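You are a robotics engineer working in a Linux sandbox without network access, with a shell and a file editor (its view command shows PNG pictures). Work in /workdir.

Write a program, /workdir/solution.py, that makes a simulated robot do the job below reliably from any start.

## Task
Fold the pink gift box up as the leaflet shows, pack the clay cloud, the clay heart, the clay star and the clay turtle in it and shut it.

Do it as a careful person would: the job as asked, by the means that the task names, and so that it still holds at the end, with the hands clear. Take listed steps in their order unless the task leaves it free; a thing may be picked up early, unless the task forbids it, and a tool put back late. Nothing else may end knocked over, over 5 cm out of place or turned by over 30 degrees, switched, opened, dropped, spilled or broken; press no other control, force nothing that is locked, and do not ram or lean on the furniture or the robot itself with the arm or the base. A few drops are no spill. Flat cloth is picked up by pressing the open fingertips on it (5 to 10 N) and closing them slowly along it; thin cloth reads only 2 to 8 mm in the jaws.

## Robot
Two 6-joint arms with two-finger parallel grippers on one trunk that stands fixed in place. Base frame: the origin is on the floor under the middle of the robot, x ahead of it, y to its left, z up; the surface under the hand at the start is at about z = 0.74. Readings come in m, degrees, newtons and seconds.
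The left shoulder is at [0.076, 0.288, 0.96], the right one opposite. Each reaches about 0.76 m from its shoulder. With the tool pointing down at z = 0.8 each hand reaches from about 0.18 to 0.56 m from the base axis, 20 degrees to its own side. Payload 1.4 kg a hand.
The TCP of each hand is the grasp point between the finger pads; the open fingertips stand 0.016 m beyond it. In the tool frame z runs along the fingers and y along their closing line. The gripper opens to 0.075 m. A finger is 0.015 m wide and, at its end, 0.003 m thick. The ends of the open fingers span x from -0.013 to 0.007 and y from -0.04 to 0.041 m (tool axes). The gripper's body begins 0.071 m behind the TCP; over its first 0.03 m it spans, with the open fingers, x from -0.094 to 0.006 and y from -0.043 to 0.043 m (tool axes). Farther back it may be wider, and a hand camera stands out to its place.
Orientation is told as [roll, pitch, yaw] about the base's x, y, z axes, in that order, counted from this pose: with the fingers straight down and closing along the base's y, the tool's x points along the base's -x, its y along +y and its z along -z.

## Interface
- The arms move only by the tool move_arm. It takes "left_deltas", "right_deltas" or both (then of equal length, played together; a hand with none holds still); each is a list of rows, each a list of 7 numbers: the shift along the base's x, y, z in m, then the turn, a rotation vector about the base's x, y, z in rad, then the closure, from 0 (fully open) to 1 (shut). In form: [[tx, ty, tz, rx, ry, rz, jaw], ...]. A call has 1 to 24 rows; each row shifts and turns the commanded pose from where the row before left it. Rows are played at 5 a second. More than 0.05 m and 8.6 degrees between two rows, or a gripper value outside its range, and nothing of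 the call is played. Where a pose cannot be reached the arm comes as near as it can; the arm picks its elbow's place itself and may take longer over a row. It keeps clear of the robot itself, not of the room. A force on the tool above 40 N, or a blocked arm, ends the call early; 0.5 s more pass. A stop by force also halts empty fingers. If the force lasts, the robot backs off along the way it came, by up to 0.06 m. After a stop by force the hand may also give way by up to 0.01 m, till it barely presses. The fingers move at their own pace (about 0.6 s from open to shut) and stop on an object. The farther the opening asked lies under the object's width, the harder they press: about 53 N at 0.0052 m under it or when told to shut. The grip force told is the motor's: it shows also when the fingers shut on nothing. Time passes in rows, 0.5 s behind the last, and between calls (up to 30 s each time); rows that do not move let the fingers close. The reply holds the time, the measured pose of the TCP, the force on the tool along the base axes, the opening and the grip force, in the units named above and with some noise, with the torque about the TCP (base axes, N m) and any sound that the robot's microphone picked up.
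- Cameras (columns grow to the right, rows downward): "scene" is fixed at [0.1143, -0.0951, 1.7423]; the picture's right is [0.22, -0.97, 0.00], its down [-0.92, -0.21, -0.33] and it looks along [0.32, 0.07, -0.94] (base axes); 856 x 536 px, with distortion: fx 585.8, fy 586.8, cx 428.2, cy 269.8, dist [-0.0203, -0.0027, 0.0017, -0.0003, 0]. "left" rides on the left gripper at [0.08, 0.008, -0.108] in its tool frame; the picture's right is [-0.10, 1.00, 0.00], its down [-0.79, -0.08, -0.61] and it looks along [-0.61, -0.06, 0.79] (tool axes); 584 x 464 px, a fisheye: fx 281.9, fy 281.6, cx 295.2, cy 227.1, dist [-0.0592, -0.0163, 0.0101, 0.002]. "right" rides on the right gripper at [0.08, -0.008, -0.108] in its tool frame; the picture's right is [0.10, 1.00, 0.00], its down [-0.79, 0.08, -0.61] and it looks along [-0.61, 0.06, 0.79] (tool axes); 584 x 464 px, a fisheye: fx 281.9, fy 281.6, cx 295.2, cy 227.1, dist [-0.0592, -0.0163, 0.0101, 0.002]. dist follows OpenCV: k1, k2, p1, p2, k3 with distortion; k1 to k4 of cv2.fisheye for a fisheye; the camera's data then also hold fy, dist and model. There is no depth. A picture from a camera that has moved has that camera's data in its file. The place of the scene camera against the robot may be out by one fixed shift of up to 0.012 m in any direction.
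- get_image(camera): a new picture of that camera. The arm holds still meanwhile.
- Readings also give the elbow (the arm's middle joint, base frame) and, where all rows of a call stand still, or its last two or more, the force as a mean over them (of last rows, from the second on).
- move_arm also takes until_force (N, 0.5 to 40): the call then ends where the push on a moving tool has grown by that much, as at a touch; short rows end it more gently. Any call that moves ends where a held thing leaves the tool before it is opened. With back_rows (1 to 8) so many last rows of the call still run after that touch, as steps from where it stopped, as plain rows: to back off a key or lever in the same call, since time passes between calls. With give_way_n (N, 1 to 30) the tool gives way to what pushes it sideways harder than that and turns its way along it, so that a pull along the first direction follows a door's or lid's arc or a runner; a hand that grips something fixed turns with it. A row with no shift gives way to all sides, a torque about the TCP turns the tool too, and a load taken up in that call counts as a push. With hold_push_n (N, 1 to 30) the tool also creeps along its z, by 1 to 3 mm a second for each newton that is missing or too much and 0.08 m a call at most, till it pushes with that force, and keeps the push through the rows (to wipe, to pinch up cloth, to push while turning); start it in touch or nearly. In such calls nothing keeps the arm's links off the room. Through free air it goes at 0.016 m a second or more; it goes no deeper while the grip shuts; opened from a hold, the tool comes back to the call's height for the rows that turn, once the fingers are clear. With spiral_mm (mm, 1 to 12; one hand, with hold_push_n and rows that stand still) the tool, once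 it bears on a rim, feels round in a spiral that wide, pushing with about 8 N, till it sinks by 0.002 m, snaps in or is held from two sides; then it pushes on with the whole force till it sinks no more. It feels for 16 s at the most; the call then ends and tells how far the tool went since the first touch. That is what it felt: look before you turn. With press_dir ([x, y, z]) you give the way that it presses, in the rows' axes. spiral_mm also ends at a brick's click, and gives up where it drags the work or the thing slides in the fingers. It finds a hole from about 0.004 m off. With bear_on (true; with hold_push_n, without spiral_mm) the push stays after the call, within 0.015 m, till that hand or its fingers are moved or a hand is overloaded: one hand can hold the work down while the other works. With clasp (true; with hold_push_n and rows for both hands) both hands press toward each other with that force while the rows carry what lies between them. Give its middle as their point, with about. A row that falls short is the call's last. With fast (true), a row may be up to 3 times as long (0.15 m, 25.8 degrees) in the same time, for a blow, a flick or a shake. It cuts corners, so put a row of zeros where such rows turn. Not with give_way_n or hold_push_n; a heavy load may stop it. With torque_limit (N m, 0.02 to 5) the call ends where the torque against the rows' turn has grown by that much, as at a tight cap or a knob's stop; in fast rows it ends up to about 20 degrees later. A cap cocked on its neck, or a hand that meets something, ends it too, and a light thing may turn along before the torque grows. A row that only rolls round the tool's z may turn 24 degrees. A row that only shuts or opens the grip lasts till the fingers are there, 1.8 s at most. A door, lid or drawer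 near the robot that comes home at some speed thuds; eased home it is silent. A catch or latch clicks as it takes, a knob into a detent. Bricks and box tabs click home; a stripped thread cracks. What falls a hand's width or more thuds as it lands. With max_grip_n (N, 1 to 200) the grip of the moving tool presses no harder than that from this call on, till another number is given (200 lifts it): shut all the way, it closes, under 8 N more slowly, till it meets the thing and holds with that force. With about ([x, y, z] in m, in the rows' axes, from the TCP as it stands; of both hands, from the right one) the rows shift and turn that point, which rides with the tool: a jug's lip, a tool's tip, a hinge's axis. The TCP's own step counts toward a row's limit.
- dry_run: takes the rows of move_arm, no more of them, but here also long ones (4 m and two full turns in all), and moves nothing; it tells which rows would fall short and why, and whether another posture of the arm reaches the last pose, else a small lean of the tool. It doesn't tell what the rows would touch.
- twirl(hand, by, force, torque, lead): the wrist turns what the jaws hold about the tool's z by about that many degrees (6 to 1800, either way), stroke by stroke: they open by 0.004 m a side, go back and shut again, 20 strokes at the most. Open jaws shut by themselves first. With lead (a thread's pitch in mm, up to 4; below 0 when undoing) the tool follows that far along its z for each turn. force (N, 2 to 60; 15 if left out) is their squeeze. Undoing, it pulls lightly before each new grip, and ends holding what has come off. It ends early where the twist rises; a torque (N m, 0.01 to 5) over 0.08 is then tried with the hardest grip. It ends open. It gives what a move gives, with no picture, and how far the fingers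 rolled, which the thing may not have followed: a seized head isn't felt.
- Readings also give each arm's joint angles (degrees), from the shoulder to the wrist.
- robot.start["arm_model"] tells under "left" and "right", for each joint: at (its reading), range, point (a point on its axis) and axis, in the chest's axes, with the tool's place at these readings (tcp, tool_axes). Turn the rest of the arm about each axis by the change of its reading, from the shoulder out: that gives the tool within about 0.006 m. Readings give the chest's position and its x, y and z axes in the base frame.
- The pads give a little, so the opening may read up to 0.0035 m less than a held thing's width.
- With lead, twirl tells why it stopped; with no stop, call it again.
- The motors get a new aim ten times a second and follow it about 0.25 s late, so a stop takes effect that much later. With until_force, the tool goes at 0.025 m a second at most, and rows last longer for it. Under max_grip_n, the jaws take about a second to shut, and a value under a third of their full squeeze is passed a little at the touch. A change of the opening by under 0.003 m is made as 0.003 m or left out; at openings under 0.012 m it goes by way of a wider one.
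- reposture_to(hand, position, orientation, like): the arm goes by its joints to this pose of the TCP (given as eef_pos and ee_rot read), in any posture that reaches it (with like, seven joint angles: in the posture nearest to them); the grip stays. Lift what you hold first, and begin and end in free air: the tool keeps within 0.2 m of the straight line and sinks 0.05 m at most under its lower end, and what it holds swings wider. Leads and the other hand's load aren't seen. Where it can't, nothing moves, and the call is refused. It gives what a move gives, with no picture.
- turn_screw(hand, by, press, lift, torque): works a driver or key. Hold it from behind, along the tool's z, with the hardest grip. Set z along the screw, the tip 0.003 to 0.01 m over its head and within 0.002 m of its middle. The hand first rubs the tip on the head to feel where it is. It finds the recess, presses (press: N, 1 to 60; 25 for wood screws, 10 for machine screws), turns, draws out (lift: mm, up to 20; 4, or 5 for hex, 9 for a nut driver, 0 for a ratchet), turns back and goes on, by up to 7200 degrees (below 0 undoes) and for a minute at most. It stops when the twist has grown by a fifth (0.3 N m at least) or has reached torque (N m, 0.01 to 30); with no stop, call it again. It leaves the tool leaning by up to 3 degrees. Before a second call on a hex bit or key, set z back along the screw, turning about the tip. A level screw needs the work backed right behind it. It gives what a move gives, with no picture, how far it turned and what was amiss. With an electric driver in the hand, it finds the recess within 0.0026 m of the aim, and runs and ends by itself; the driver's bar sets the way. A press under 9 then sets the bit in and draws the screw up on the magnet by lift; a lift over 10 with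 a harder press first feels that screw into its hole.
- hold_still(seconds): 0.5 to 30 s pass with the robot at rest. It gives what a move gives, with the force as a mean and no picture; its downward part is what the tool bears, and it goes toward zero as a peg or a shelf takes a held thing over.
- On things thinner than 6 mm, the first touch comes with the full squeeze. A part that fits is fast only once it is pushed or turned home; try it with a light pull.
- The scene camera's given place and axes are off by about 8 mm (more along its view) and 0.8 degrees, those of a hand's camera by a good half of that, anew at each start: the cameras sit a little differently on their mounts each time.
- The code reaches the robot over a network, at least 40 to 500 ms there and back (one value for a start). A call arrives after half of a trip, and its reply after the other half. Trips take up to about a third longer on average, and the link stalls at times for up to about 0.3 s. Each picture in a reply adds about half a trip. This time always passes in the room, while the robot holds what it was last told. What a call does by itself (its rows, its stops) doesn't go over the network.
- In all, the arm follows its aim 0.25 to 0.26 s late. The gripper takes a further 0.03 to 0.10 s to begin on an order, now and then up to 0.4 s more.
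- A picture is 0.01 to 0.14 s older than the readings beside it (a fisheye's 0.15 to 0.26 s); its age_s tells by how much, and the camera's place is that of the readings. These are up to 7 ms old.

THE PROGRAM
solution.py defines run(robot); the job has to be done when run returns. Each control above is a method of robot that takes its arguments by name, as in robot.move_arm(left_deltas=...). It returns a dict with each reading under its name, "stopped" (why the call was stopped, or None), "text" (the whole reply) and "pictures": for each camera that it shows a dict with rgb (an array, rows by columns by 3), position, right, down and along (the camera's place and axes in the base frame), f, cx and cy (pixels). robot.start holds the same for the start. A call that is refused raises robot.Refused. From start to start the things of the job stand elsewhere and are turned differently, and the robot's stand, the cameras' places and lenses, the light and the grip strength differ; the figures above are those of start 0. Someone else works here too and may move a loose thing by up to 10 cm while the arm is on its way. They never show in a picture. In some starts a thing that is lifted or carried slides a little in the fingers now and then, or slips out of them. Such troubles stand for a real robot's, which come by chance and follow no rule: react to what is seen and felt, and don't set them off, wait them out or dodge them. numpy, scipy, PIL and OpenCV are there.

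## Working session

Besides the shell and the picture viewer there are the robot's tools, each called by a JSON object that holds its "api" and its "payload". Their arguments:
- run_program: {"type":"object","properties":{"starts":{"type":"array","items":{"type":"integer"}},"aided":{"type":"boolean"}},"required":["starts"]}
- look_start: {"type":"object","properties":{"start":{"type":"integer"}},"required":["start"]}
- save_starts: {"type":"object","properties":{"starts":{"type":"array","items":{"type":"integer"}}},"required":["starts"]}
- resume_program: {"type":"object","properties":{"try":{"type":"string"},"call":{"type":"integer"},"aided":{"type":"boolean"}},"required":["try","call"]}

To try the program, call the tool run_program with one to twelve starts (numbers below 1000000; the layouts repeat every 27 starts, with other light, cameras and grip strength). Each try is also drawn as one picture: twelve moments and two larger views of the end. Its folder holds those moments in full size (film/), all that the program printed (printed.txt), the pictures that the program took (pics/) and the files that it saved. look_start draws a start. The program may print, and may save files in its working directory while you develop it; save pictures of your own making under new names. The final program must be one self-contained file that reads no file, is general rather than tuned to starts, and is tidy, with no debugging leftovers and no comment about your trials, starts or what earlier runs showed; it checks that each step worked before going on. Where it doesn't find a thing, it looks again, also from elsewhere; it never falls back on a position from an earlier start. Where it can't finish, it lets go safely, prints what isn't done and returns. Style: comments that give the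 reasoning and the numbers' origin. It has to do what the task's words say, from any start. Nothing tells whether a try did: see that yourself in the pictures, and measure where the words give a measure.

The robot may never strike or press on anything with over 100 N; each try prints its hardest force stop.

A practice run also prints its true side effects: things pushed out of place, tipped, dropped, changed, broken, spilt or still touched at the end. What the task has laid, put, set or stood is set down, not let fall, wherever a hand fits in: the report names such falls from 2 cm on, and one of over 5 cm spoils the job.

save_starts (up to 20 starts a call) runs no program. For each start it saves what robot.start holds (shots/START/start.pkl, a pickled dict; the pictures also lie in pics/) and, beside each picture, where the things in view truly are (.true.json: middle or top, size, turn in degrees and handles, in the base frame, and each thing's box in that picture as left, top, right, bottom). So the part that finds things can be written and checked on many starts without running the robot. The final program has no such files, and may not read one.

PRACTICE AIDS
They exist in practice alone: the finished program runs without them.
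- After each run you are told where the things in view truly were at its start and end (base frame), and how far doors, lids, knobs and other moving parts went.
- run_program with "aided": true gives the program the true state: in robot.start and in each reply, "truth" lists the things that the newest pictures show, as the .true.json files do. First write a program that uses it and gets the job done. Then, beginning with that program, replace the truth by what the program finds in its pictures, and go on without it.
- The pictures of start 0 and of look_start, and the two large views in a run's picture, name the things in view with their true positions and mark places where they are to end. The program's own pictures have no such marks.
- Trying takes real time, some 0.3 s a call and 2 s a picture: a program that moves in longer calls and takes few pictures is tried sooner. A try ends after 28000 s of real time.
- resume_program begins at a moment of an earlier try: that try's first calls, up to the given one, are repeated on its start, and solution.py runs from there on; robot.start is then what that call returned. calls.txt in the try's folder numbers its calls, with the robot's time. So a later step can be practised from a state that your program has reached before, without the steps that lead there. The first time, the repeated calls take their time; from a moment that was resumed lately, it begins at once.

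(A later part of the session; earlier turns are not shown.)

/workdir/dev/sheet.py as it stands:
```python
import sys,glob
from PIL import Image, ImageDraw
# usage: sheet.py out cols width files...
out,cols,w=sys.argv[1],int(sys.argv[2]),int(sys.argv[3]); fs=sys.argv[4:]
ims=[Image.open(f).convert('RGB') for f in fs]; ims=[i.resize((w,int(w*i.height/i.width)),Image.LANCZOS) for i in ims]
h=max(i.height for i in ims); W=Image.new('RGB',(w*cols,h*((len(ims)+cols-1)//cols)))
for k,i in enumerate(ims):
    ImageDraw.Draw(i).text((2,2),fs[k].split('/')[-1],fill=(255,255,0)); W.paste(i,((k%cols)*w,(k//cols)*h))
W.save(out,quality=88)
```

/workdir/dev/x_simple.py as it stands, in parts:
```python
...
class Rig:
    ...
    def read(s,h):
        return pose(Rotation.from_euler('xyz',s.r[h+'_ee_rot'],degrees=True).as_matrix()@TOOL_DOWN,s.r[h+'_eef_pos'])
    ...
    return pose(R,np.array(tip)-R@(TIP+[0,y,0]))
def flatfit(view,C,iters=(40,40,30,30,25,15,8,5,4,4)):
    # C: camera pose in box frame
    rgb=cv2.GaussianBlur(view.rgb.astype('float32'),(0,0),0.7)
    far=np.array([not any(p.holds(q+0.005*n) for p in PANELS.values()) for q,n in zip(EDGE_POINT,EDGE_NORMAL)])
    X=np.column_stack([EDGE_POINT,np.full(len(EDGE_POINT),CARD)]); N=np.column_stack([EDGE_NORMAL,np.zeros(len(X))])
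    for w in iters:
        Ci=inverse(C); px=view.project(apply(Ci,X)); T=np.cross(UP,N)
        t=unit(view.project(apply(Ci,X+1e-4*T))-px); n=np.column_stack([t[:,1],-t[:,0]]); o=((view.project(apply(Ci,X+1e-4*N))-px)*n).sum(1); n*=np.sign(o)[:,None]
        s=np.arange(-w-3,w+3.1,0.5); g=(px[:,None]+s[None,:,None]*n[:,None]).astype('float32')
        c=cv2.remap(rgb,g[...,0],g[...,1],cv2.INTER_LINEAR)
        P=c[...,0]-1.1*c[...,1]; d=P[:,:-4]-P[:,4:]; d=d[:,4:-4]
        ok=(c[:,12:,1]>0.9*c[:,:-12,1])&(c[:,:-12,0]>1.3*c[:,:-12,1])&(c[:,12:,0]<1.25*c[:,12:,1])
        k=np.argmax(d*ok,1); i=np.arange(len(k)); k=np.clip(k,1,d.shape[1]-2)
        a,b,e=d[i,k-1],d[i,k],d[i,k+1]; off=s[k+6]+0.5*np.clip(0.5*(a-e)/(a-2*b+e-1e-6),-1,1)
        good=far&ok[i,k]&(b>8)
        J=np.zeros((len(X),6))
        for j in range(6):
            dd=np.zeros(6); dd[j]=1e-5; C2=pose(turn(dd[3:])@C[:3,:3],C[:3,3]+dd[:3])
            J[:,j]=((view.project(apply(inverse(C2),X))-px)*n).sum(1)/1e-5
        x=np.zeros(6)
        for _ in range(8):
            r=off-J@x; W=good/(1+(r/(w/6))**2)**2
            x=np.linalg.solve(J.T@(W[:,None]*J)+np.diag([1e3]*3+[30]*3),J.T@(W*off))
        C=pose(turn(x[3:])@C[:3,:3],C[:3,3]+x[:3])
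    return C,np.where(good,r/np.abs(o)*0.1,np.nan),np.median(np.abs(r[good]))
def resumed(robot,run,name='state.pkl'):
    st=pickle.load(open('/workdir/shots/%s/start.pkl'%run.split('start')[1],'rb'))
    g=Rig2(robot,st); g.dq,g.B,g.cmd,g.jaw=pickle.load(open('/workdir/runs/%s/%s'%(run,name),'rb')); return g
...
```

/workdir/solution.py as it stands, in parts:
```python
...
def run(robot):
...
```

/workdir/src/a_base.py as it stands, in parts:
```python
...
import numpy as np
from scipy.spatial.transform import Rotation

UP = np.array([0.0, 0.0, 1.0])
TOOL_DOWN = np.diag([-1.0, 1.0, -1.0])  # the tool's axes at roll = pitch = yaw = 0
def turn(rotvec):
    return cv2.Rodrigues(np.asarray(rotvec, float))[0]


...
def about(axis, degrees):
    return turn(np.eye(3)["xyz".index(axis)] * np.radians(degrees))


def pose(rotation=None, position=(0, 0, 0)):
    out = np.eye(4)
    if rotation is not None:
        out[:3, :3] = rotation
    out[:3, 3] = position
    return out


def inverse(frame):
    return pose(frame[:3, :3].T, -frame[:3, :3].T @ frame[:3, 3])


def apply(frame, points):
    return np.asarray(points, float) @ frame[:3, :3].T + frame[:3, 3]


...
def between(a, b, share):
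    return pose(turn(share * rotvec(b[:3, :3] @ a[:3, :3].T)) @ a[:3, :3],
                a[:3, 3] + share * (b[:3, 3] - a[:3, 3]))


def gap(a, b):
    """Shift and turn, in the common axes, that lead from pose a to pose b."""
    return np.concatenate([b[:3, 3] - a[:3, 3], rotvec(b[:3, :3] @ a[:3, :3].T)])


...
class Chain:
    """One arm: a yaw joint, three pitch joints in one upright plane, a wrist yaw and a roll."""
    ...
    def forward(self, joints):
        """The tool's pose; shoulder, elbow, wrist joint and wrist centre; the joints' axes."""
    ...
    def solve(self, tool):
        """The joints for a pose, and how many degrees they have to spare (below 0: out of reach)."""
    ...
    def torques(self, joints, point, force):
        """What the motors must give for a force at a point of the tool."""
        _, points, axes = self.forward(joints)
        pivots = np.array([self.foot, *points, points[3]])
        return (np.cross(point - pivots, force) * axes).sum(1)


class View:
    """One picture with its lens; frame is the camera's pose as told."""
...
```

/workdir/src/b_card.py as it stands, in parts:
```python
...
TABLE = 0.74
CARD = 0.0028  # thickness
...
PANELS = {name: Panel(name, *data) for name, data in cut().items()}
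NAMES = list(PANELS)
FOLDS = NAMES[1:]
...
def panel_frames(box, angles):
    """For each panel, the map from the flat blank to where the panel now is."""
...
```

```bash
cd /workdir; cat >> src/b_card.py <<'E'


class Card:
    """What is known of the card: the floor's pose and every crease's angle in degrees."""

    def __init__(self, frame, angles=None):
        self.frame = frame
        self.angles = dict.fromkeys(FOLDS, 0.0) | (angles or {})

    def frames(self):
        return panel_frames(self.frame, self.angles)

    def with_angles(self, angles):
        return Card(self.frame, self.angles | angles)
E
cat > src/c_arm.py <<'E'


# ---------------------------------------------------------------------------
# The arms
# ---------------------------------------------------------------------------
OPEN = 0.075
TIP = np.array([0.0, 0.0, 0.016])  # between the fingers' ends, in tool axes
GAINS = np.array([80, 80, 80, 10, 10, 10.0])  # N m per rad by which a joint yields
LAG = np.radians([0.3, 0.55, 0.55, 0.4, 0.42, 0.38])  # how far friction keeps a joint behind


class Trouble(Exception):
    """A step cannot go on as planned."""


def hand_balls(opening):
    """The gripper as balls (x, y, z, radius) in tool axes."""
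    balls = []
    for depth in (0.001, 0.012, 0.026, 0.042, 0.06, 0.076):
        # A finger is a pyramid: its back slants by 45 degrees, its outer face by 16.
        radius = 0.0015 + 0.145 * depth
        for x in np.linspace(0.006 - radius, radius - 0.009 - depth, 2 + int(depth / 0.018)):
            balls += [(x, s * (opening / 2 + radius), TIP[2] - depth, radius) for s in (1, -1)]
    balls += [(x, y, -0.086, 0.016) for x in (-0.08, -0.056, -0.032, -0.008) for y in (-0.028, 0, 0.028)]
    balls += [(-0.044, 0, z, 0.034) for z in (-0.115, -0.14, -0.166)]  # the motor
    balls += [(x, 0, -0.115, 0.01) for x in (0, 0.02, 0.04, 0.06)] + [(0.085, 0, -0.112, 0.022)]  # the camera
    return np.array(balls)


class Aim:
    """A pose of the tool, and the force that a point of it is to put on the world there."""

    def __init__(self, tool, force=(0, 0, 0), point=TIP):
        self.tool, self.force, self.point = tool, np.array(force, float), np.array(point, float)

    def toward(self, other, share):
        return Aim(between(self.tool, other.tool, share), self.force + share * (other.force - self.force), other.point)


class Arm:
    def __init__(self, name, start):
        self.name = name
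        self.side = 1 if name == "left" else -1
        self.chain = Chain(start["arm_model"][name], np.array(start["chest position"]))
        self.offsets = np.zeros(6)  # true joints minus read joints
        self.trim = np.zeros(6)  # what the command needs besides, as learnt from the readings
        self.note(start)
        self.mount = inverse(self.reading) @ View(start["pictures"][name]).frame
        self.wanted_opening = OPEN
        self.restart()

    def note(self, reply):
        angles = Rotation.from_euler("xyz", reply[self.name + "_ee_rot"], degrees=True)
        self.reading = pose(angles.as_matrix() @ TOOL_DOWN, reply[self.name + "_eef_pos"])
        self.joints = self.chain.solve(self.reading)[0]
        self.opening = reply[self.name + "_opening"]

    def restart(self):
        """After a stop the robot counts the next rows from where the tool stands."""
        self.command = self.reading
        self.goal = self.loaded = self.joints
        self.way = np.zeros(6)
        self.force, self.point = np.zeros(3), TIP

    @property
    def tool(self):
        return self.chain.forward(self.joints + self.offsets)[0]

    @property
    def aim(self):
        return Aim(self.chain.forward(self.goal + self.offsets)[0], self.force, self.point)

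    def spare(self, tool):
        return self.chain.solve(tool)[1]

    def command_for(self, aim):
        """The pose to ask for: beyond the aim by what the soft joints yield and their friction takes."""
        joints = self.chain.solve(aim.tool)[0]
        self.goal, self.force, self.point = joints - self.offsets, aim.force, aim.point
        loaded = self.goal + self.chain.torques(joints, apply(aim.tool, aim.point), aim.force) / GAINS
        self.way = np.clip(self.way + (loaded - self.loaded) / np.radians(0.25), -1, 1)
        self.loaded = loaded
        return self.chain.forward(loaded + self.trim + LAG * self.way)[0]

    def balls(self, joints, hand):
        """The whole arm as balls, at these true joints."""
        tool, (shoulder, elbow, wrist, centre), _ = self.chain.forward(joints)
        links = np.vstack([np.linspace(shoulder, elbow, 5)[2:], np.linspace(elbow, wrist, 6)[1:],
                           (wrist + centre) / 2])
        return np.vstack([np.column_stack([apply(tool, hand[:, :3]), hand[:, 3]]),
                          np.column_stack([links, np.full(len(links), 0.042)])])


class Room:
    """What one arm has to keep clear of. Distances are to the surfaces, in m."""
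    STAND = (0.15, 0.93)  # the plate that the arms stand on ends at this x and lies under this z

    def __init__(self, arm, other, card=None, things=(), opening=None, ignore=()):
        self.arm = arm
        self.hand = hand_balls(arm.wanted_opening if opening is None else opening)
        self.other = other.balls(other.goal + other.offsets, hand_balls(other.wanted_opening))
        self.things = np.array([(*place, 0.025) for place in things]).reshape(-1, 4)
        names = [name for name in NAMES if name not in ignore] if card else []
        frames = card.frames() if card else {}
        self.into = np.array([inverse(frames[name]) for name in names]).reshape(-1, 4, 4)
        self.low = np.array([(*PANELS[name].outline.min(0), 0) for name in names]).reshape(-1, 1, 3)
        self.high = np.array([(*PANELS[name].outline.max(0), CARD) for name in names]).reshape(-1, 1, 3)

    def distances(self, joints):
        balls = self.arm.balls(joints, self.hand)
        places, radii = balls[:, :3], balls[:, 3]

        def to_balls(others):
            return (cdist(places, others[:, :3]) - radii[:, None] - others[:, 3]).min(initial=1)

        local = places @ self.into[:, :3, :3].transpose(0, 2, 1) + self.into[:, None, :3, 3]
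        outside = np.linalg.norm(local - np.clip(local, self.low, self.high), axis=-1)
        low = places[:, 2] - radii < 1.0  # the upper arm rises from the stand and is no matter
        over_stand = np.maximum(places[:, 0] - self.STAND[0], places[:, 2] - self.STAND[1]) - radii
        return {"table": (places[:, 2] - radii).min() - TABLE, "card": (outside - radii).min(initial=1),
                "things": to_balls(self.things), "stand": over_stand[low].min(initial=1),
                "arm": to_balls(self.other) - 0.01}

    def clearance(self, joints):
        return min(self.distances(joints).values())

    def route(self, start, end, margin=0.02):
        """Joint waypoints from start to end; near its ends a route may be as tight as they are."""
        chain = self.arm.chain
        ends = [(joints, self.clearance(joints)) for joints in (start, end)]
        levers = np.array([0.45, 0.45, 0.4, 0.25, 0.2, 0.12])  # m of the hand's way for each rad

        def length(a, b):
            return np.linalg.norm((a - b) * levers)

        def free(a, b):
            count = int(length(a, b) / 0.012) + 1
            for share in sorted(np.arange(1, count + 1) / count, key=lambda share: abs(share - 0.5)):
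                joints = a + share * (b - a)
                need = min(margin, *(tight - 0.002 + 0.15 * length(joints, q) for q, tight in ends))
                if self.clearance(joints) < need:
                    return False
            return True

        def exits(joints):
            """The pose itself, and places straight back from it or above it that can be had freely."""
            tool = chain.forward(joints)[0]
            found = [[joints]]
            for way in (UP, -tool[:3, 2]):
                path = [joints]
                for distance in (0.02, 0.05, 0.09, 0.14):
                    farther, spare = chain.solve(pose(None, way * distance) @ tool)
                    if spare < 3 or not free(path[-1], farther):
                        break
                    path = path + [farther]
                    found.append(path)
            return found

        def total(path):
            return sum(length(a, b) for a, b in zip(path, path[1:]))

        outs, ins = exits(start), [path[::-1] for path in exits(end)]
        for out, back in sorted(((a, b) for a in outs for b in ins), key=lambda pair: total(pair[0] + pair[1])):
            if free(out[-1], back[0]):
                return out[1:] + back
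        chance = np.random.default_rng(0)
        for attempt in range(600):
            out, back = outs[chance.integers(len(outs))], ins[chance.integers(len(ins))]
            via = (out[-1] + back[0]) / 2 + chance.normal(size=6) * (0.03 + attempt / 6000) / levers
            if chain.solve(chain.forward(via)[0])[1] > 5 and (via > chain.low).all() and (via < chain.high).all() \
                    and self.clearance(via) > margin and free(out[-1], via) and free(via, back[0]):
                return out[1:] + [via] + back
        raise Trouble(f"no free way for the {self.arm.name} arm")


class Rig:
    """Both arms, moved by aims in the true base frame."""

    def __init__(self, robot):
        self.robot = robot
        self.left, self.right = self.arms = Arm("left", robot.start), Arm("right", robot.start)

    def other(self, arm):
        return self.right if arm is self.left else self.left

    def move(self, paths, step=0.012, rest=0, **options):
        """Takes each arm through its aims, in step with the other; step is the way per row in m."""
        paths = {arm: aims if isinstance(aims, list) else [aims] for arm, aims in paths.items()}
        for arm, aims in paths.items():
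            if any(arm.spare(aim.tool) < 0 for aim in aims):
                raise Trouble(f"the {arm.name} hand cannot reach that far")
        rows = {arm: [] for arm in paths}
        for number in range(max(map(len, paths.values()))):
            legs = {arm: (arm.aim, aims[min(number, len(aims) - 1)]) for arm, aims in paths.items()}
            count = 1 + int(max(max(np.linalg.norm(gap(a.tool, b.tool) * [1, 1, 1, 0.15, 0.15, 0.15]) / step,
                                    np.linalg.norm(b.force - a.force) / 8) for a, b in legs.values()))
            for share in np.arange(1, count + 1) / count:
                self.add_rows(rows, {arm: arm.command_for(a.toward(b, share)) for arm, (a, b) in legs.items()})
        for _ in range(rest):
            self.add_rows(rows, {arm: arm.command for arm in paths})
        self.play(rows, options)

    @staticmethod
    def add_rows(rows, commands):
        deltas = {arm: gap(arm.command, command) for arm, command in commands.items()}
        # A row may be 0.05 m and 0.15 rad long.
        count = 1 + int(max(max(np.linalg.norm(d[:3]) / 0.049, np.linalg.norm(d[3:]) / 0.148) for d in deltas.values()))
        for arm, delta in deltas.items():
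            rows[arm] += [[*map(float, delta / count), float(1 - arm.wanted_opening / OPEN)]] * count
            arm.command = commands[arm]

    def play(self, rows, options):
        total = len(next(iter(rows.values())))
        size = -(-total // -(-total // 24))
        for first in range(0, total, size):
            try:
                reply = self.robot.move_arm(
                    **{arm.name + "_deltas": rows[arm][first:first + size] for arm in rows}, **options)
                why = reply["stopped"] or next((key for key in reply if "out of reach" in key), None)
            except self.robot.Refused as refusal:
                reply, why = self.robot.hold_still(seconds=0.5), str(refusal)
            for arm in self.arms:
                arm.note(reply)
            if why:
                for arm in rows:
                    arm.restart()
                raise Trouble(why)

    def settle(self, *arms, within=0.001):
        """In free air: brings the fingertips nearer to their aim than friction left them."""
        for _ in range(3):
            off = [arm for arm in arms if np.linalg.norm(apply(arm.tool, TIP) - apply(arm.aim.tool, TIP)) > within]
            if not off:
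                return
            for arm in off:
                miss = np.clip(arm.goal - arm.joints, -0.02, 0.02)
                arm.way = np.where(np.abs(miss) > np.radians(0.15), np.sign(miss), arm.way)
                arm.trim = np.clip(arm.trim + miss, -0.03, 0.03)
            self.move({arm: arm.aim for arm in off}, rest=1)

    def jaws(self, arm, opening, **options):
        arm.wanted_opening = opening
        self.move({arm: arm.aim}, rest=3, **options)

    def travel(self, arm, tool, room):
        """Through free air, by the joints, to a pose."""
        end, spare = arm.chain.solve(tool)
        if spare < 0:
            raise Trouble(f"the {arm.name} hand cannot reach that far")
        path = [arm.goal + arm.offsets]
        for joints in room.route(path[0], end):
            count = 1 + int(np.abs((joints - path[-1]) / [0.08, 0.08, 0.09, 0.11, 0.11, 0.13]).max())
            path += list(np.linspace(path[-1], joints, count + 1)[1:])
        self.move({arm: [Aim(arm.chain.forward(joints)[0]) for joints in path[1:]]}, step=0.045, rest=1)
E
sed -i 's/^from scipy.spatial.transform import Rotation/from scipy.spatial.distance import cdist\nfrom scipy.spatial.transform import Rotation/' src/a_base.py
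python3 - <<'E'
s=open('/workdir/dev/x_simple.py').read()
ff=s[s.index('def flatfit'):s.index('def resumed(')]
open('/workdir/dev/x_lab.py','w').write('''

import pickle, builtins, os, traceback
from scipy.optimize import least_squares
def print(*a):
    builtins.print(*a,file=open('log.txt','a'))
np.set_printoptions(suppress=True,linewidth=200)
'''+ff+'''
TRUE={'front wall':'front','wall top':'rim','inner wall':'inner','back wall':'back','lid flap':'flap','left lid wing':'left wing','right lid wing':'right wing'}
class Counted:
    def __init__(s,robot,n=0): s.r=robot; s.n=n; s.start=robot.start; s.Refused=robot.Refused; s.last=None
    def __getattr__(s,k):
        def f(**kw):
            s.n+=1; r=getattr(s.r,k)(**kw)
            if k!='get_image':
                s.last=r
                ex={a:b for a,b in r.items() if not a.startswith(('left_','right_','chest','left joints','right joints')) and a not in('text','clock','truth','pictures') and b}
                if ex: print('   !!',s.n,ex)
            return r
        return f
def tool(tip,yaw=0,lean=0,roll=0,at=(0,0)):
    R=about('z',yaw)@about('y',-lean)@about('x',roll)@TOOL_DOWN
    return pose(R,np.array(tip)-R@(TIP+[at[0],at[1],0]))
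class Lab(Rig):
    def __init__(s,robot,run=None,name=None):
        s.log=[]
        if run is None:
            Rig.__init__(s,Counted(robot)); s.card=None; s.figs={}; s.truth(robot.start['truth'])
        else:
            d=pickle.load(open('/workdir/runs/%s/%s.pkl'%(run,name),'rb'))
            st=pickle.load(open('/workdir/shots/%s/start.pkl'%run.split('start')[1],'rb'))
            s.robot=Counted(robot,d['n']); s.left,s.right=s.arms=Arm('left',st),Arm('right',st)
            for a in s.arms: a.__dict__.update(d[a.name])
            s.card=Card(*d['card']); s.figs=d['figs']
    def mark(s,name):
        d={a.name:{k:v for k,v in a.__dict__.items() if k!='chain'} for a in s.arms}
        d.update(n=s.robot.n,card=(s.card.frame,s.card.angles),figs=s.figs); pickle.dump(d,open(name+'.pkl','wb')); print('MARK',name,s.robot.n)
    def truth(s,T):
        ch={}
        for t in T:
            n=t['name']
            if n=='pink gift box':
                F=pose(about('z',t['yaw']+90),[t['centre'][0],t['centre'][1],0.74]); ch['box']=(t['centre'],t['yaw']+90,t['tilt'])
                s.card=Card(F,s.card.angles if s.card else None)
            elif n.startswith('clay'): s.figs[n[5:]]=(np.array(t['centre']),t['yaw'])
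        for t in T:
            if 'now' in t:
                n=TRUE.get(t['name'][14:],t['name'][14:])
                if abs(s.card.angles[n]-t['now'])>0.6: ch[n]=t['now']
                s.card.angles[n]=t['now']
        return ch
    def pic(s,*cams,tag=''):
        ch={}
        for c in cams:
            r=s.robot.get_image(camera=c); p=r['pictures'][c]; ch.update(s.truth(r['truth']))
            s.log.append(dict(cam=c,pic=p,truth=r['truth'],card=(s.card.frame,dict(s.card.angles)),tag=tag,n=s.robot.n,arms={a.name:(a.joints,a.offsets,a.mount,a.opening) for a in s.arms}))
        print('  pic',tag,s.robot.n,ch)
        return View(p)
    def save(s): pickle.dump(s.log,open('log.pkl','wb'))
    def room(s,arm,**kw): return Room(arm,s.other(arm),s.card,[p for p,_ in s.figs.values()],**kw)
    def A(s,T,F=(0,0,0),at=(0,0)): return Aim(s.card.frame@T,s.card.frame[:3,:3]@np.array(F,float),TIP+[at[0],at[1],0])
    def to(s,arm,T,opening=None,settle=True,base=False):
        T=T if base else s.card.frame@T
        if opening is not None: arm.wanted_opening=opening
        s.travel(arm,T,s.room(arm))
        if settle: s.settle(arm)
    def say(s,tag,*arms):
        for a in arms or s.arms:
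            B=inverse(s.card.frame); g=gap(a.aim.tool,a.tool)
            d=s.room(a).distances(a.joints+a.offsets)
            print(tag,s.robot.n,a.name[0],'tip',(apply(B@a.tool,TIP)*1000).round(1),'off',((apply(B@a.tool,TIP)-apply(B@a.aim.tool,TIP))*1000).round(1),np.degrees(B[:3,:3]@g[3:]).round(1),'F',s.robot.last[a.name+'_contact_force'],'op',round(a.opening*1000,1),'spare',round(a.spare(a.aim.tool)),{k:round(v*1000) for k,v in d.items() if v<0.02 and k!='table'})
    def park(s,arm): s.to(arm,tool([0.3,0.3*arm.side,0.93],0,0,-20*arm.side),settle=False,base=True)
    def calibrate(s):
        for arm in (s.right,s.left):
            s.park(s.other(arm)); ch=arm.chain; S=[]; sg=-arm.side; M0=arm.mount
            for (u,v,z,yaw,lean,roll) in [(0,-.05,.15,0,0,0),(0,-.1,.09,80,25,0),(0.02,-.1,.07,0,0,40),(0.1,-0.02,.08,20,15,0),(-0.03,-0.04,.08,45,0,0)]:
                s.to(arm,tool([u,v*sg,z],yaw*sg,lean,roll*sg),settle=False); v=s.pic(arm.name); B=s.card.frame
                S.append((ch.solve(v.frame@inverse(M0))[0],B@flatfit(v,inverse(B)@v.frame)[0]))
            def mount(x):
                M=pose(turn(x[9:12]))@M0; M[:3,3]=M0[:3,3]+x[6:9]; return M
            def f(x):
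                r=np.array([gap(ch.forward(q+x[:6])[0],C@inverse(mount(x))) for q,C in S])
                return np.r_[(r/[.001,.001,.001,.004,.004,.004]).ravel(),x/np.r_[[.02]*3,[.05]*3,[.003]*3,[.006]*3]]
            x=least_squares(f,np.zeros(12),loss='soft_l1').x; arm.offsets=x[:6]; arm.mount=mount(x); print(arm.name,'dq',np.degrees(x[:6]).round(2).tolist(),(x[6:9]*1000).round(1))
def lab(run=None,name=None):
    def deco(f):
        def g(robot):
            L=Lab(robot,run,name)
            try: f(L)
            except Exception: print(traceback.format_exc()[-900:]); L.pic('scene','left','right',tag='fail')
            L.save()
        return g
    return deco
''')
E
cat > dev/mk.sh <<'E'
#!/bin/sh
cd /workdir; cat src/a_base.py src/b_card.py src/c_arm.py dev/x_lab.py "$@" > solution.py; python3 -m py_compile solution.py
E
chmod +x dev/mk.sh
```

```text
(no output)
```

```bash
cd /workdir; cat > dev/x_ops.py <<'E'


def D(a): a=np.radians(a); return np.array([np.cos(a),0,np.sin(a)])
def Nn(a): return D(a+90)
class Crease:
    """x outward, y along, z up; w: base direction in which the slanted side should face"""
    def __init__(s,card,name,w,along=0):
        p=PANELS[name]; s.F=card.frames()[p.parent]@pose(np.column_stack([p.outward,np.cross(UP,p.outward),UP]),p.crease)
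        s.w=np.sign(s.F[:3,1]@np.array(w,float)); s.along=along*s.w
    def aim(s,place,t,lean=0,finger=0,force=(0,0,0),x=0.0):
        # finger: offset of the working point along the normal of direction t
        L=np.radians(lean); w=np.array([0,s.w,0.])
        z=-D(t)*np.cos(L)+w*np.sin(L); X=-w*np.cos(L)-D(t)*np.sin(L); R=np.column_stack([X,np.cross(z,X),z])
        pt=TIP+[x,finger*(R[:,1]@Nn(t)),0]
        return Aim(s.F@pose(R,np.array(place)+[0,s.along,0]-R@pt),s.F[:3,:3]@np.array(force,float),pt)
def hold(L,arm,u=0,v=0.045,roll=30,N=22,yaw=0,lean=0):
    T=lambda z: tool([u,v*arm.side,z],yaw,lean,-roll*arm.side)
    L.to(arm,T(0.02),opening=0); L.move({arm:[L.A(T(0.005)),L.A(T(0.005),(0,0,-N))]},step=0.006); return T
def unhold(L,arm):
    a=arm.aim; L.move({arm:[Aim(a.tool),Aim(pose(None,[0,0,.02])@a.tool)]})
def edge_lift(L,arm,name,R=0.0515,N=9,top=40,op=0.06,w=None,along=0):
    C=Crease(L.card,name,L.card.frame[:3,0] if w is None else w,along); o=L.other(arm); h=o.aim
    F=lambda r,z,f=(0,0,0),t=80: C.aim((r,0,z-CARD/2),t,0,-op/2,f)
    L.to(arm,F(R+.006,0.015).tool,opening=op,base=True)
    L.move({arm:[F(R+.0045,0.004),F(R+.0045,0,(0,0,-6))]},step=0.005); L.say('seat',arm)
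    L.move({arm:[F(R,0,(-6,0,-3)),F(R,0,(-N,0,-2))],o:Aim(h.tool,h.force+C.F[:3,0]*N*.4)},step=0.005); L.say('in',arm)
    arc=lambda a,N,P=3: C.aim(R*D(a)+[0,0,0.0006],80+a*.3,0,-op/2,-N*D(a)+P*Nn(a)+[0,0,2])
    L.move({arm:[arc(a,N) for a in range(0,top+1,5)]}); L.say('arc',arm)
    L.move({arm:[arc(top,2,1),F(R+.012,R*np.sin(np.radians(top))+.004)],o:h}); L.pic(arm.name,tag='lifted')
def fold_side(L,arm,top=145,lean=30,op=0.02):
    name=arm.name+' side'; C=Crease(L.card,name,L.card.frame[:3,0],along=0.015); a0=L.card.angles[name]
    U=lambda p,t,f=(0,0,0): C.aim(p,t,lean,-op/2,f,x=0.006)
    L.to(arm,U((0.062,0,0.012),40).tool,opening=op,base=True)
    L.move({arm:[U((0.06,0,0.002),40),U((0.043,0,0.002),40,(-1,0,0))]},step=0.005); L.say('under',arm)
    L.move({arm:[U(r*D(a)-Nn(a)*CARD/2,max(40,a),4*Nn(a)) for a,r in ((a0+5,.039),(25,.036),(35,.032),(45,.027),(55,.025))]},step=0.008); L.say('arc',arm); L.pic(arm.name,tag='arc')
    P=lambda a,dn=0: C.aim(0.025*D(a),a,lean,0,(0,0,-dn),x=0.006)
    arm.wanted_opening=0; L.move({arm:P(55)},step=0.003,rest=2,max_grip_n=30); L.say('pinch',arm)
    o=L.other(arm); unhold(L,o); L.park(o)
    L.move({arm:[P(a,3) for a in range(60,top+1,5)]},rest=1); L.say('top',arm); L.pic(arm.name,'scene',tag='top')
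    L.move({arm:[P(a,1) for a in range(top,84,-5)]}); L.jaws(arm,0.03); L.pic(arm.name,tag='rest')
E
cat > dev/e7.py <<'E'
@lab()
def run(L):
    L.calibrate(); L.park(L.right); L.mark('cal')
    for arm in (L.right,L.left):
        hold(L,L.other(arm)); L.say('hold',L.other(arm))
        for k in range(3):
            edge_lift(L,arm,arm.name+' side')
            if L.card.angles[arm.name+' side']>6: break
        L.mark('lift'+arm.name)
        fold_side(L,arm); L.mark('side'+arm.name)
E
dev/mk.sh dev/x_ops.py dev/e7.py
```

```text
(no output)
```

{"api": "run_program", "payload": {"starts": [19], "aided": true}}

```text
start 19: the program ran to its end; ended at 99 s after 50 calls; force stops 0; side effects: giftbox right side is still touched; picture: runs/018_start19/film.png
truly, at the start (base frame, m): pink gift box middle [0.35, 0.018, 0.741], turned -93.0 degrees; clay cloud middle [0.424, 0.207, 0.749], turned -146.0 degrees; pink gift box inside top [0.352, 0.018, 0.743], turned -93.0 degrees; clay heart middle [0.338, 0.32, 0.749], turned 172.0 degrees; clay star middle [0.479, -0.173, 0.749], turned -18.0 degrees; clay turtle middle [0.369, -0.171, 0.749], turned 141.0 degrees; pink gift box left side middle [0.356, 0.12, 0.741], turned to -0.0 degrees (shut 90.0, open 0.0); pink gift box left back ear middle [0.462, 0.114, 0.741], turned to 0.0 degrees (shut 90.0, open 0.0); pink gift box left front ear middle [0.249, 0.126, 0.741], turned to -0.0 degrees (shut 90.0, open 0.0); pink gift box back wall middle [0.457, 0.012, 0.741], turned to -0.0 degrees (shut 90.0, open 0.0); pink gift box front wall middle [0.243, 0.025, 0.741], turned to -0.0 degrees (shut 90.0, open 0.0); pink gift box wall top middle [0.214, 0.026, 0.741], turned to -0.0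 degrees (shut 90.0, open 0.0); pink gift box left lid wing middle [0.567, 0.097, 0.741], turned to 0.0 degrees (shut 90.0, open 0.0); pink gift box inner wall middle [0.185, 0.028, 0.741], turned to 0.0 degrees (shut 90.0, open 0.0); pink gift box right side middle [0.344, -0.084, 0.741], turned to -0.0 degrees (shut 90.0, open 0.0); pink gift box lid middle [0.559, 0.006, 0.741], turned to 0.0 degrees (shut 90.0, open 0.0)
truly, at the end (base frame, m): pink gift box middle [0.35, 0.019, 0.742], turned -93.0 degrees; clay cloud middle [0.424, 0.207, 0.749], turned -146.0 degrees; pink gift box inside top [0.352, 0.019, 0.743], turned -93.0 degrees; clay heart middle [0.338, 0.32, 0.749], turned 172.0 degrees; clay star middle [0.479, -0.173, 0.749], turned -18.0 degrees; clay turtle middle [0.369, -0.171, 0.749], turned 141.0 degrees; pink gift box right side middle [0.345, -0.072, 0.763], turned to 54.4 degrees (shut 90.0, open 0.0); pink gift box right back ear middle [0.452, -0.078, 0.762], turned to 0.0 degrees (shut 90.0, open 0.0); pink gift box right front ear middle [0.238, -0.066, 0.762], turned to 0.0 degrees (shut 90.0, open 0.0); pink gift box back wall middle [0.457, 0.014, 0.742], turned to 0.0 degrees (shut 90.0, open 0.0); pink gift box front wall middle [0.243, 0.025, 0.742], turned to 0.0 degrees (shut 90.0, open 0.0); pink gift box wall top middle [0.214, 0.027, 0.742], turned to -0.0 degrees (shut 90.0, open 0.0); pink gift box right lid wing middle [0.557, -0.084, 0.742], turned to -0.0 degrees (shut 90.0, open 0.0); pink gift box left side middle [0.356, 0.122, 0.742], turned to 0.1 degrees (shut 90.0, open 0.0); pink gift box inner wall middle [0.186, 0.029, 0.742], turned to -0.0 degrees (shut 90.0, open 0.0); pink gift box lid middle [0.559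, 0.008, 0.742], turned to -0.0 degrees (shut 90.0, open 0.0)
truly, parts that move: pink gift box left side turns from 90 (shut) to 0 (open) degrees: -0 at the start, -0 to 0.1 on the way, 0.1 at the end; pink gift box left back ear turns from 90 (shut) to 0 (open) degrees: 0 at the start, 0 to 0 on the way, 0 at the end; pink gift box left front ear turns from 90 (shut) to 0 (open) degrees: -0 at the start, -0 to -0 on the way, 0 at the end; pink gift box back wall turns from 90 (shut) to 0 (open) degrees: -0 at the start, -0 to -0 on the way, 0 at the end; pink gift box front wall turns from 90 (shut) to 0 (open) degrees: -0 at the start, -0 to -0 on the way, 0 at the end; pink gift box wall top turns from 90 (shut) to 0 (open) degrees: -0 at the start, -0 to -0 on the way, -0 at the end; pink gift box left lid wing turns from 90 (shut) to 0 (open) degrees: 0 at the start, 0 to 0 on the way, 0 at the end; pink gift box inner wall turns from 90 (shut) to 0 (open) degrees: 0 at the start, 0 to 0 on the way, -0 at the end
```

```bash
cd /workdir; cat > dev/lg.sh <<'E'
#!/bin/sh
cd /workdir; d=$(ls -d runs/* | tail -1); echo $d; cat $d/log.txt
E
chmod +x dev/lg.sh; dev/lg.sh
```

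```text
runs/018_start19
  pic  3 {'box': ([0.35, 0.018, 0.741], -3.0, 0)}
  pic  5 {'box': ([0.35, 0.018, 0.741], -3.0, 0)}
  pic  7 {'box': ([0.35, 0.018, 0.741], -3.0, 0)}
  pic  9 {'box': ([0.35, 0.018, 0.741], -3.0, 0)}
  pic  11 {'box': ([0.35, 0.018, 0.741], -3.0, 0)}
right dq [0.46, -0.74, 0.68, -0.89, 1.01, -0.32] [ 7.3  2.7 -2.5]
  pic  14 {'box': ([0.35, 0.018, 0.741], -3.0, 0)}
  pic  16 {'box': ([0.35, 0.018, 0.741], -3.0, 0)}
  pic  18 {'box': ([0.35, 0.018, 0.741], -3.0, 0)}
  pic  20 {'box': ([0.35, 0.018, 0.741], -3.0, 0)}
  pic  22 {'box': ([0.35, 0.018, 0.741], -3.0, 0)}
left dq [0.71, 0.93, -2.62, 4.39, -1.18, 1.55] [-6.2  1.5  7.3]
MARK cal 23
hold 28 l tip [-0.9 49.4  0.6] off [-0.9  4.4 -4.4] [ 1.2 -0.1 -0.2] F [2.0, -1.3, 20.3] op 0.0 spare 60 {'card': -2}
seat 33 r tip [   0.2 -103.5    6.3] off [ 0.2 -0.6  1.1] [-0.1 -0.2 -0. ] F [1.8, -1.1, 10.7] op 60.0 spare 60 {'card': 5, 'things': 18}
in 34 r tip [  1.3 -93.    9.1] off [1.3 5.5 3.9] [ 1.9 -0.3 -0.2] F [-5.5, -11.1, 1.5] op 60.7 spare 59 {'card': -1}
arc 35 r tip [ 16.7 -27.8  45.7] off [16.7 58.2 11.6] [11.7 -4.1  0. ] F [-2.9, -2.7, 0.0] op 60.0 spare 42 {}
  pic lifted 37 {'box': ([0.35, 0.019, 0.741], -3.0, 0), 'right side': 6.3}
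MARK liftright 37
under 42 r tip [  20.6 -116.    14.8] off [ 0.4 -0.6  1.8] [ 0.8 -0.1  0. ] F [-0.7, -3.2, 2.9] op 19.9 spare 22 {'card': -2, 'things': 0}
arc 43 r tip [ 24.5 -88.4  30.3] off [ 4.3 -2.8  1. ] [ 0.1 -1.  -0.7] F [-1.0, -6.1, -2.8] op 20.4 spare 29 {'card': 16}
  pic arc 44 {'box': ([0.35, 0.019, 0.741], -3.0, 0), 'right side': 48.6}
pinch 45 r tip [ 24.7 -94.7  26.9] off [ 4.5 -2.2  2.6] [-0.1 -0.8 -1. ] F [1.0, 0.9, 0.8] op 2.2 spare 28 {'card': -3}
Traceback (most recent call last):
  File "solution.py", line 630, in g
    try: f(L)
         ~^^^
  File "solution.py", line 684, in run
    fold_side(L,arm); L.mark('side'+arm.name)
    ~~~~~~~~~^^^^^^^
  File "solution.py", line 673, in fold_side
    L.move({arm:[P(a,3) for a in range(60,top+1,5)]},rest=1); L.say('top',arm); L.pic(arm.name,'scene',tag='top')
    ~~~~~~^^^^^^^^^^^^^^^^^^^^^^^^^^^^^^^^^^^^^^^^^^^^^^^^^^
  File "solution.py", line 453, in move
    raise Trouble(f"the {arm.name} hand cannot reach that far")
<run_path>.Trouble: the right hand cannot reach that far

  pic fail 50 {'box': ([0.35, 0.019, 0.742], -3.0, 0), 'right side': 54.5}
```

```bash
cd /workdir; cat > dev/lib.py <<'E'
import pickle,sys
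for f in ('src/a_base.py','src/b_card.py','src/c_arm.py','dev/x_lab.py','dev/x_ops.py'): exec(open('/workdir/'+f).read())
print=builtins.print
class FakeRobot:
    def __init__(s,n): s.start=pickle.load(open(f'/workdir/shots/{n}/start.pkl','rb'))
rig=Rig(FakeRobot(19))
E
cat > dev/t6.py <<'E'
exec(open('/workdir/dev/lib.py').read())
for X,Y,yaw in ((.35,0.018,0),(.35,-.04,0),(.40,0,0),(.40,-.04,0),(.35,0,15),(.35,0,-15),(.35,0,-30),(.35,0,30)):
  card=Card(pose(about('z',yaw),[X,Y,TABLE])); C=Crease(card,'right side',card.frame[:3,0],0.015)
  for lean in (25,30,35,40):
    o=[rig.right.chain.solve(C.aim(0.025*D(a),a,lean,0,x=.006).tool) for a in (40,55,130,140,145,150)]
    if o[3][1]>0: print(X,Y,yaw,lean,[round(s) for q,s in o],np.degrees(o[4][0]).round())
E
python3 dev/t6.py
```

```text
0.35 0.018 0 30 [26, 30, 24, 5, -8, -23] [ 58.  85.  34.  96. 143.  60.]
0.35 0.018 0 35 [22, 26, 32, 13, 2, -12] [ 59.  78.  48.  86. 147.  58.]
0.35 0.018 0 40 [12, 23, 34, 22, 11, 0] [ 61.  73.  58.  77. 150.  56.]
0.35 -0.04 0 25 [29, 31, 33, 17, 8, -2] [ 53.  71.  62.  80. 142.  56.]
0.35 -0.04 0 30 [24, 26, 40, 24, 16, 6] [ 54.  67.  70.  72. 145.  54.]
0.35 -0.04 0 35 [20, 22, 37, 32, 23, 14] [ 55.  64.  77.  65. 149.  51.]
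0.35 -0.04 0 40 [13, 17, 34, 29, 26, 22] [ 57.  61.  85.  56. 152.  48.]
0.4 0 0 30 [37, 40, 29, 10, -6, -17] [ 52.  89.  24.  94. 146.  51.]
0.4 0 0 35 [33, 36, 37, 21, 10, -7] [ 53.  78.  46.  78. 149.  47.]
0.4 0 0 40 [23, 32, 34, 28, 22, 10] [ 54.  72.  59.  66. 153.  43.]
0.4 -0.04 0 25 [41, 44, 32, 15, 5, -10] [ 48.  78.  46.  83. 144.  49.]
0.4 -0.04 0 30 [36, 38, 40, 25, 15, 4] [ 49.  72.  58.  73. 147.  46.]
0.4 -0.04 0 35 [32, 33, 37, 30, 26, 16] [ 50.  67.  68.  62. 150.  42.]
0.4 -0.04 0 40 [25, 29, 34, 28, 25, 22] [ 51.  63.  78.  50. 153.  37.]
0.35 0 15 25 [42, 48, 42, 29, 21, 11] [ 57.  69.  64.  67. 146.  40.]
0.35 0 15 30 [42, 42, 40, 32, 29, 23] [ 59.  64.  74.  56. 149.  36.]
0.35 0 15 35 [37, 37, 37, 30, 26, 23] [ 60.  60.  83.  44. 152.  30.]
0.35 0 15 40 [32, 32, 35, 28, 24, 21] [ 61.  56.  92.  31. 154.  24.]
0.35 0 30 25 [36, 51, 43, 34, 29, 25] [ 59.  58.  86.  35. 149.  15.]
0.35 0 30 30 [36, 52, 42, 33, 28, 24] [ 60.  54.  95.  21. 150.   8.]
0.35 0 30 35 [37, 52, 42, 32, 28, 23] [ 60.  51. 104.   6. 150.   1.]
0.35 0 30 40 [39, 46, 42, 32, 28, 24] [ 61.  49. 112.  -9. 150.  -7.]
```

```bash
cd /workdir; sed -i "s/def fold_side(L,arm,top=145,lean=30/def fold_side(L,arm,top=145,lean=38/; s/L.card.frame\[:3,0\],along=0.015)/L.card.frame[:3,0],along=0.0)/" dev/x_ops.py
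cat > dev/e7.py <<'E'
@lab('018_start19','liftright')
def run(L):
    fold_side(L,L.right); L.mark('sideright')
    arm=L.left
    hold(L,L.other(arm),v=0.01,roll=15); L.say('hold',L.other(arm))
    for k in range(3):
        edge_lift(L,arm,arm.name+' side')
        if L.card.angles[arm.name+' side']>6: break
    L.mark('lift'+arm.name)
    fold_side(L,arm,150); L.mark('side'+arm.name)
E
dev/mk.sh dev/x_ops.py dev/e7.py
```

```text
(no output)
```

{"api": "resume_program", "payload": {"try": "018_start19", "call": 37, "aided": true}}

```text
start 19: the program ran to its end; ended at 145 s after 33 calls; force stops 0; side effects: giftbox is still touched; picture: runs/019_start19/film.png
truly, at the start (base frame, m): pink gift box middle [0.35, 0.018, 0.741], turned -93.0 degrees; clay cloud middle [0.424, 0.207, 0.749], turned -146.0 degrees; pink gift box inside top [0.352, 0.018, 0.743], turned -93.0 degrees; clay heart middle [0.338, 0.32, 0.749], turned 172.0 degrees; clay star middle [0.479, -0.173, 0.749], turned -18.0 degrees; clay turtle middle [0.369, -0.171, 0.749], turned 141.0 degrees; pink gift box left side middle [0.356, 0.12, 0.741], turned to -0.0 degrees (shut 90.0, open 0.0); pink gift box left back ear middle [0.462, 0.114, 0.741], turned to 0.0 degrees (shut 90.0, open 0.0); pink gift box left front ear middle [0.249, 0.126, 0.741], turned to -0.0 degrees (shut 90.0, open 0.0); pink gift box back wall middle [0.457, 0.012, 0.741], turned to -0.0 degrees (shut 90.0, open 0.0); pink gift box front wall middle [0.243, 0.025, 0.741], turned to -0.0 degrees (shut 90.0, open 0.0); pink gift box wall top middle [0.214, 0.026, 0.741], turned to -0.0 degrees (shut 90.0, open 0.0); pink gift box left lid wing middle [0.567, 0.097, 0.741],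 turned to 0.0 degrees (shut 90.0, open 0.0); pink gift box inner wall middle [0.185, 0.028, 0.741], turned to 0.0 degrees (shut 90.0, open 0.0); pink gift box right side middle [0.344, -0.084, 0.741], turned to -0.0 degrees (shut 90.0, open 0.0); pink gift box lid middle [0.559, 0.006, 0.741], turned to 0.0 degrees (shut 90.0, open 0.0)
truly, at the end (base frame, m): pink gift box middle [0.378, 0.07, 0.741], turned -100.0 degrees; clay cloud middle [0.426, 0.211, 0.749], turned -147.0 degrees; pink gift box inside top [0.379, 0.069, 0.743], turned -100.0 degrees; clay heart middle [0.338, 0.32, 0.749], turned 172.0 degrees; clay star middle [0.479, -0.173, 0.749], turned -18.0 degrees; clay turtle middle [0.369, -0.171, 0.749], turned 141.0 degrees; pink gift box right side middle [0.363, -0.013, 0.766], turned to 73.0 degrees (shut 90.0, open 0.0); pink gift box right front ear middle [0.257, 0.005, 0.766], turned to -1.2 degrees (shut 90.0, open 0.0); pink gift box front wall middle [0.272, 0.088, 0.742], turned to 0.0 degrees (shut 90.0, open 0.0); pink gift box left side middle [0.395, 0.17, 0.741], turned to -0.0 degrees (shut 90.0, open 0.0); pink gift box wall top middle [0.244, 0.093, 0.742], turned to 0.0 degrees (shut 90.0, open 0.0); pink gift box back wall middle [0.483, 0.051, 0.741], turned to 0.0 degrees (shut 90.0, open 0.0); pink gift box left front ear middle [0.289, 0.188, 0.742], turned to 0.0 degrees (shut 90.0, open 0.0); pink gift box inner wall middle [0.216, 0.098, 0.742], turned to 0.0 degrees (shut 90.0, open 0.0); pink gift box lid middle [0.584, 0.034, 0.742], turned to -0.0 degrees (shut 90.0, open 0.0); pink gift box right lid wing middle [0.572, -0.057, 0.742], turned to 0.0 degrees (shut 90.0, open 0.0)
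truly, parts that move: pink gift box left side turns from 90 (shut) to 0 (open) degrees: -0 at the start, -0 to 0.1 on the way, -0 at the end; pink gift box left back ear turns from 90 (shut) to 0 (open) degrees: 0 at the start, 0 to 0.8 on the way, 0.8 at the end; pink gift box left front ear turns from 90 (shut) to 0 (open) degrees: -0 at the start, -0 to -0 on the way, 0 at the end; pink gift box back wall turns from 90 (shut) to 0 (open) degrees: -0 at the start, -0 to 0.7 on the way, 0 at the end; pink gift box front wall turns from 90 (shut) to 0 (open) degrees: -0 at the start, -0 to -0 on the way, 0 at the end; pink gift box wall top turns from 90 (shut) to 0 (open) degrees: -0 at the start, -0 to -0 on the way, 0 at the end; pink gift box left lid wing turns from 90 (shut) to 0 (open) degrees: 0 at the start, 0 to 0 on the way, 0 at the end; pink gift box inner wall turns from 90 (shut) to 0 (open) degrees: 0 at the start, 0 to 0 on the way, 0 at the end
```

```bash
cd /workdir; dev/lg.sh
```

```text
runs/019_start19
under 43 r tip [   9.1 -115.6   16.3] off [4.4 0.3 2.8] [ 0.4 -0.7  0. ] F [-1.8, -3.5, 0.0] op 20.2 spare 6 {'card': -2, 'things': 5, 'stand': 16}
arc 44 r tip [ 13.7 -86.3  37.1] off [ 9.  -0.4  7.2] [ 0.9 -1.8 -0.9] F [-1.0, -6.8, -3.4] op 20.4 spare 20 {}
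  pic arc 45 {'box': ([0.35, 0.02, 0.741], -3.0, 0), 'right side': 54.8}
pinch 46 r tip [ 13.1 -95.6  29.1] off [ 8.3 -1.6  4.2] [ 0.  -1.4 -1.2] F [1.8, -0.3, 1.2] op 2.4 spare 20 {'card': -2}
top 50 r tip [ 11.9 -44.8  26.8] off [7.1 9.2 8.9] [ 2.6 -1.9 -0.1] F [-0.5, -5.1, 5.1] op 2.4 spare 0 {'card': 20, 'stand': 19}
  pic top 52 {'box': ([0.35, 0.027, 0.742], -5.0, 0), 'right side': 140.8, 'right back ear': -9.7, 'right front ear': -9.5, 'left back ear': 0.8}
  pic rest 56 {'box': ([0.348, 0.024, 0.742], -4.0, 0), 'right side': 78.3, 'right back ear': -1.2, 'right front ear': -1.2}
MARK sideright 56
hold 61 r tip [  1.4 -12.4   2.6] off [ 1.4 -2.4 -2.4] [-0.8 -0.4  0.2] F [-1.4, -1.0, 22.5] op 0.0 spare 59 {'card': -1}
seat 66 l tip [  2.9 100.8  10.7] off [ 2.9 -2.2  5.5] [-0.2 -0.5 -0.4] F [1.0, -0.1, 10.1] op 59.5 spare 58 {'card': 4}
   !! 67 {'left hand out of reach, approached as far as the arm can': 'row 3 (row 3: the arm would meet the other arm; short by 0.008 m and 2.0 degrees)'}
Traceback (most recent call last):
  File "solution.py", line 630, in g
    try: f(L)
         ~^^^
  File "solution.py", line 681, in run
    edge_lift(L,arm,arm.name+' side')
    ~~~~~~~~~^^^^^^^^^^^^^^^^^^^^^^^^
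  File "solution.py", line 660, in edge_lift
    L.move({arm:[F(R,0,(-6,0,-3)),F(R,0,(-N,0,-2))],o:Aim(h.tool,h.force+C.F[:3,0]*N*.4)},step=0.005); L.say('in',arm)
    ~~~~~~^^^^^^^^^^^^^^^^^^^^^^^^^^^^^^^^^^^^^^^^^^^^^^^^^^^^^^^^^^^^^^^^^^^^^^^^^^^^^^^^^^^^^^^^^^^
  File "solution.py", line 463, in move
    self.play(rows, options)
    ~~~~~~~~~^^^^^^^^^^^^^^^
  File "solution.py", line 489, in play
    raise Trouble(why)
<run_path>.Trouble: left hand out of reach, approached as far as the arm can

  pic fail 70 {'box': ([0.378, 0.07, 0.741], -10.0, 0), 'right side': 73.0}
```

```bash
cd /workdir
ls runs/019_start19/film; python3 dev/sheet.py pics/s.jpg 2 700 $(ls runs/019_start19/film/*.png | tail -3) $(ls runs/019_start19/pics/*left.png | tail -1)
```

```text
00_0s.png
01_17s.png
02_31s.png
03_47s.png
04_60s.png
05_73s.png
06_86s.png
07_96s.png
08_111s.png
09_125s.png
10_142s.png
11_145s.png
```

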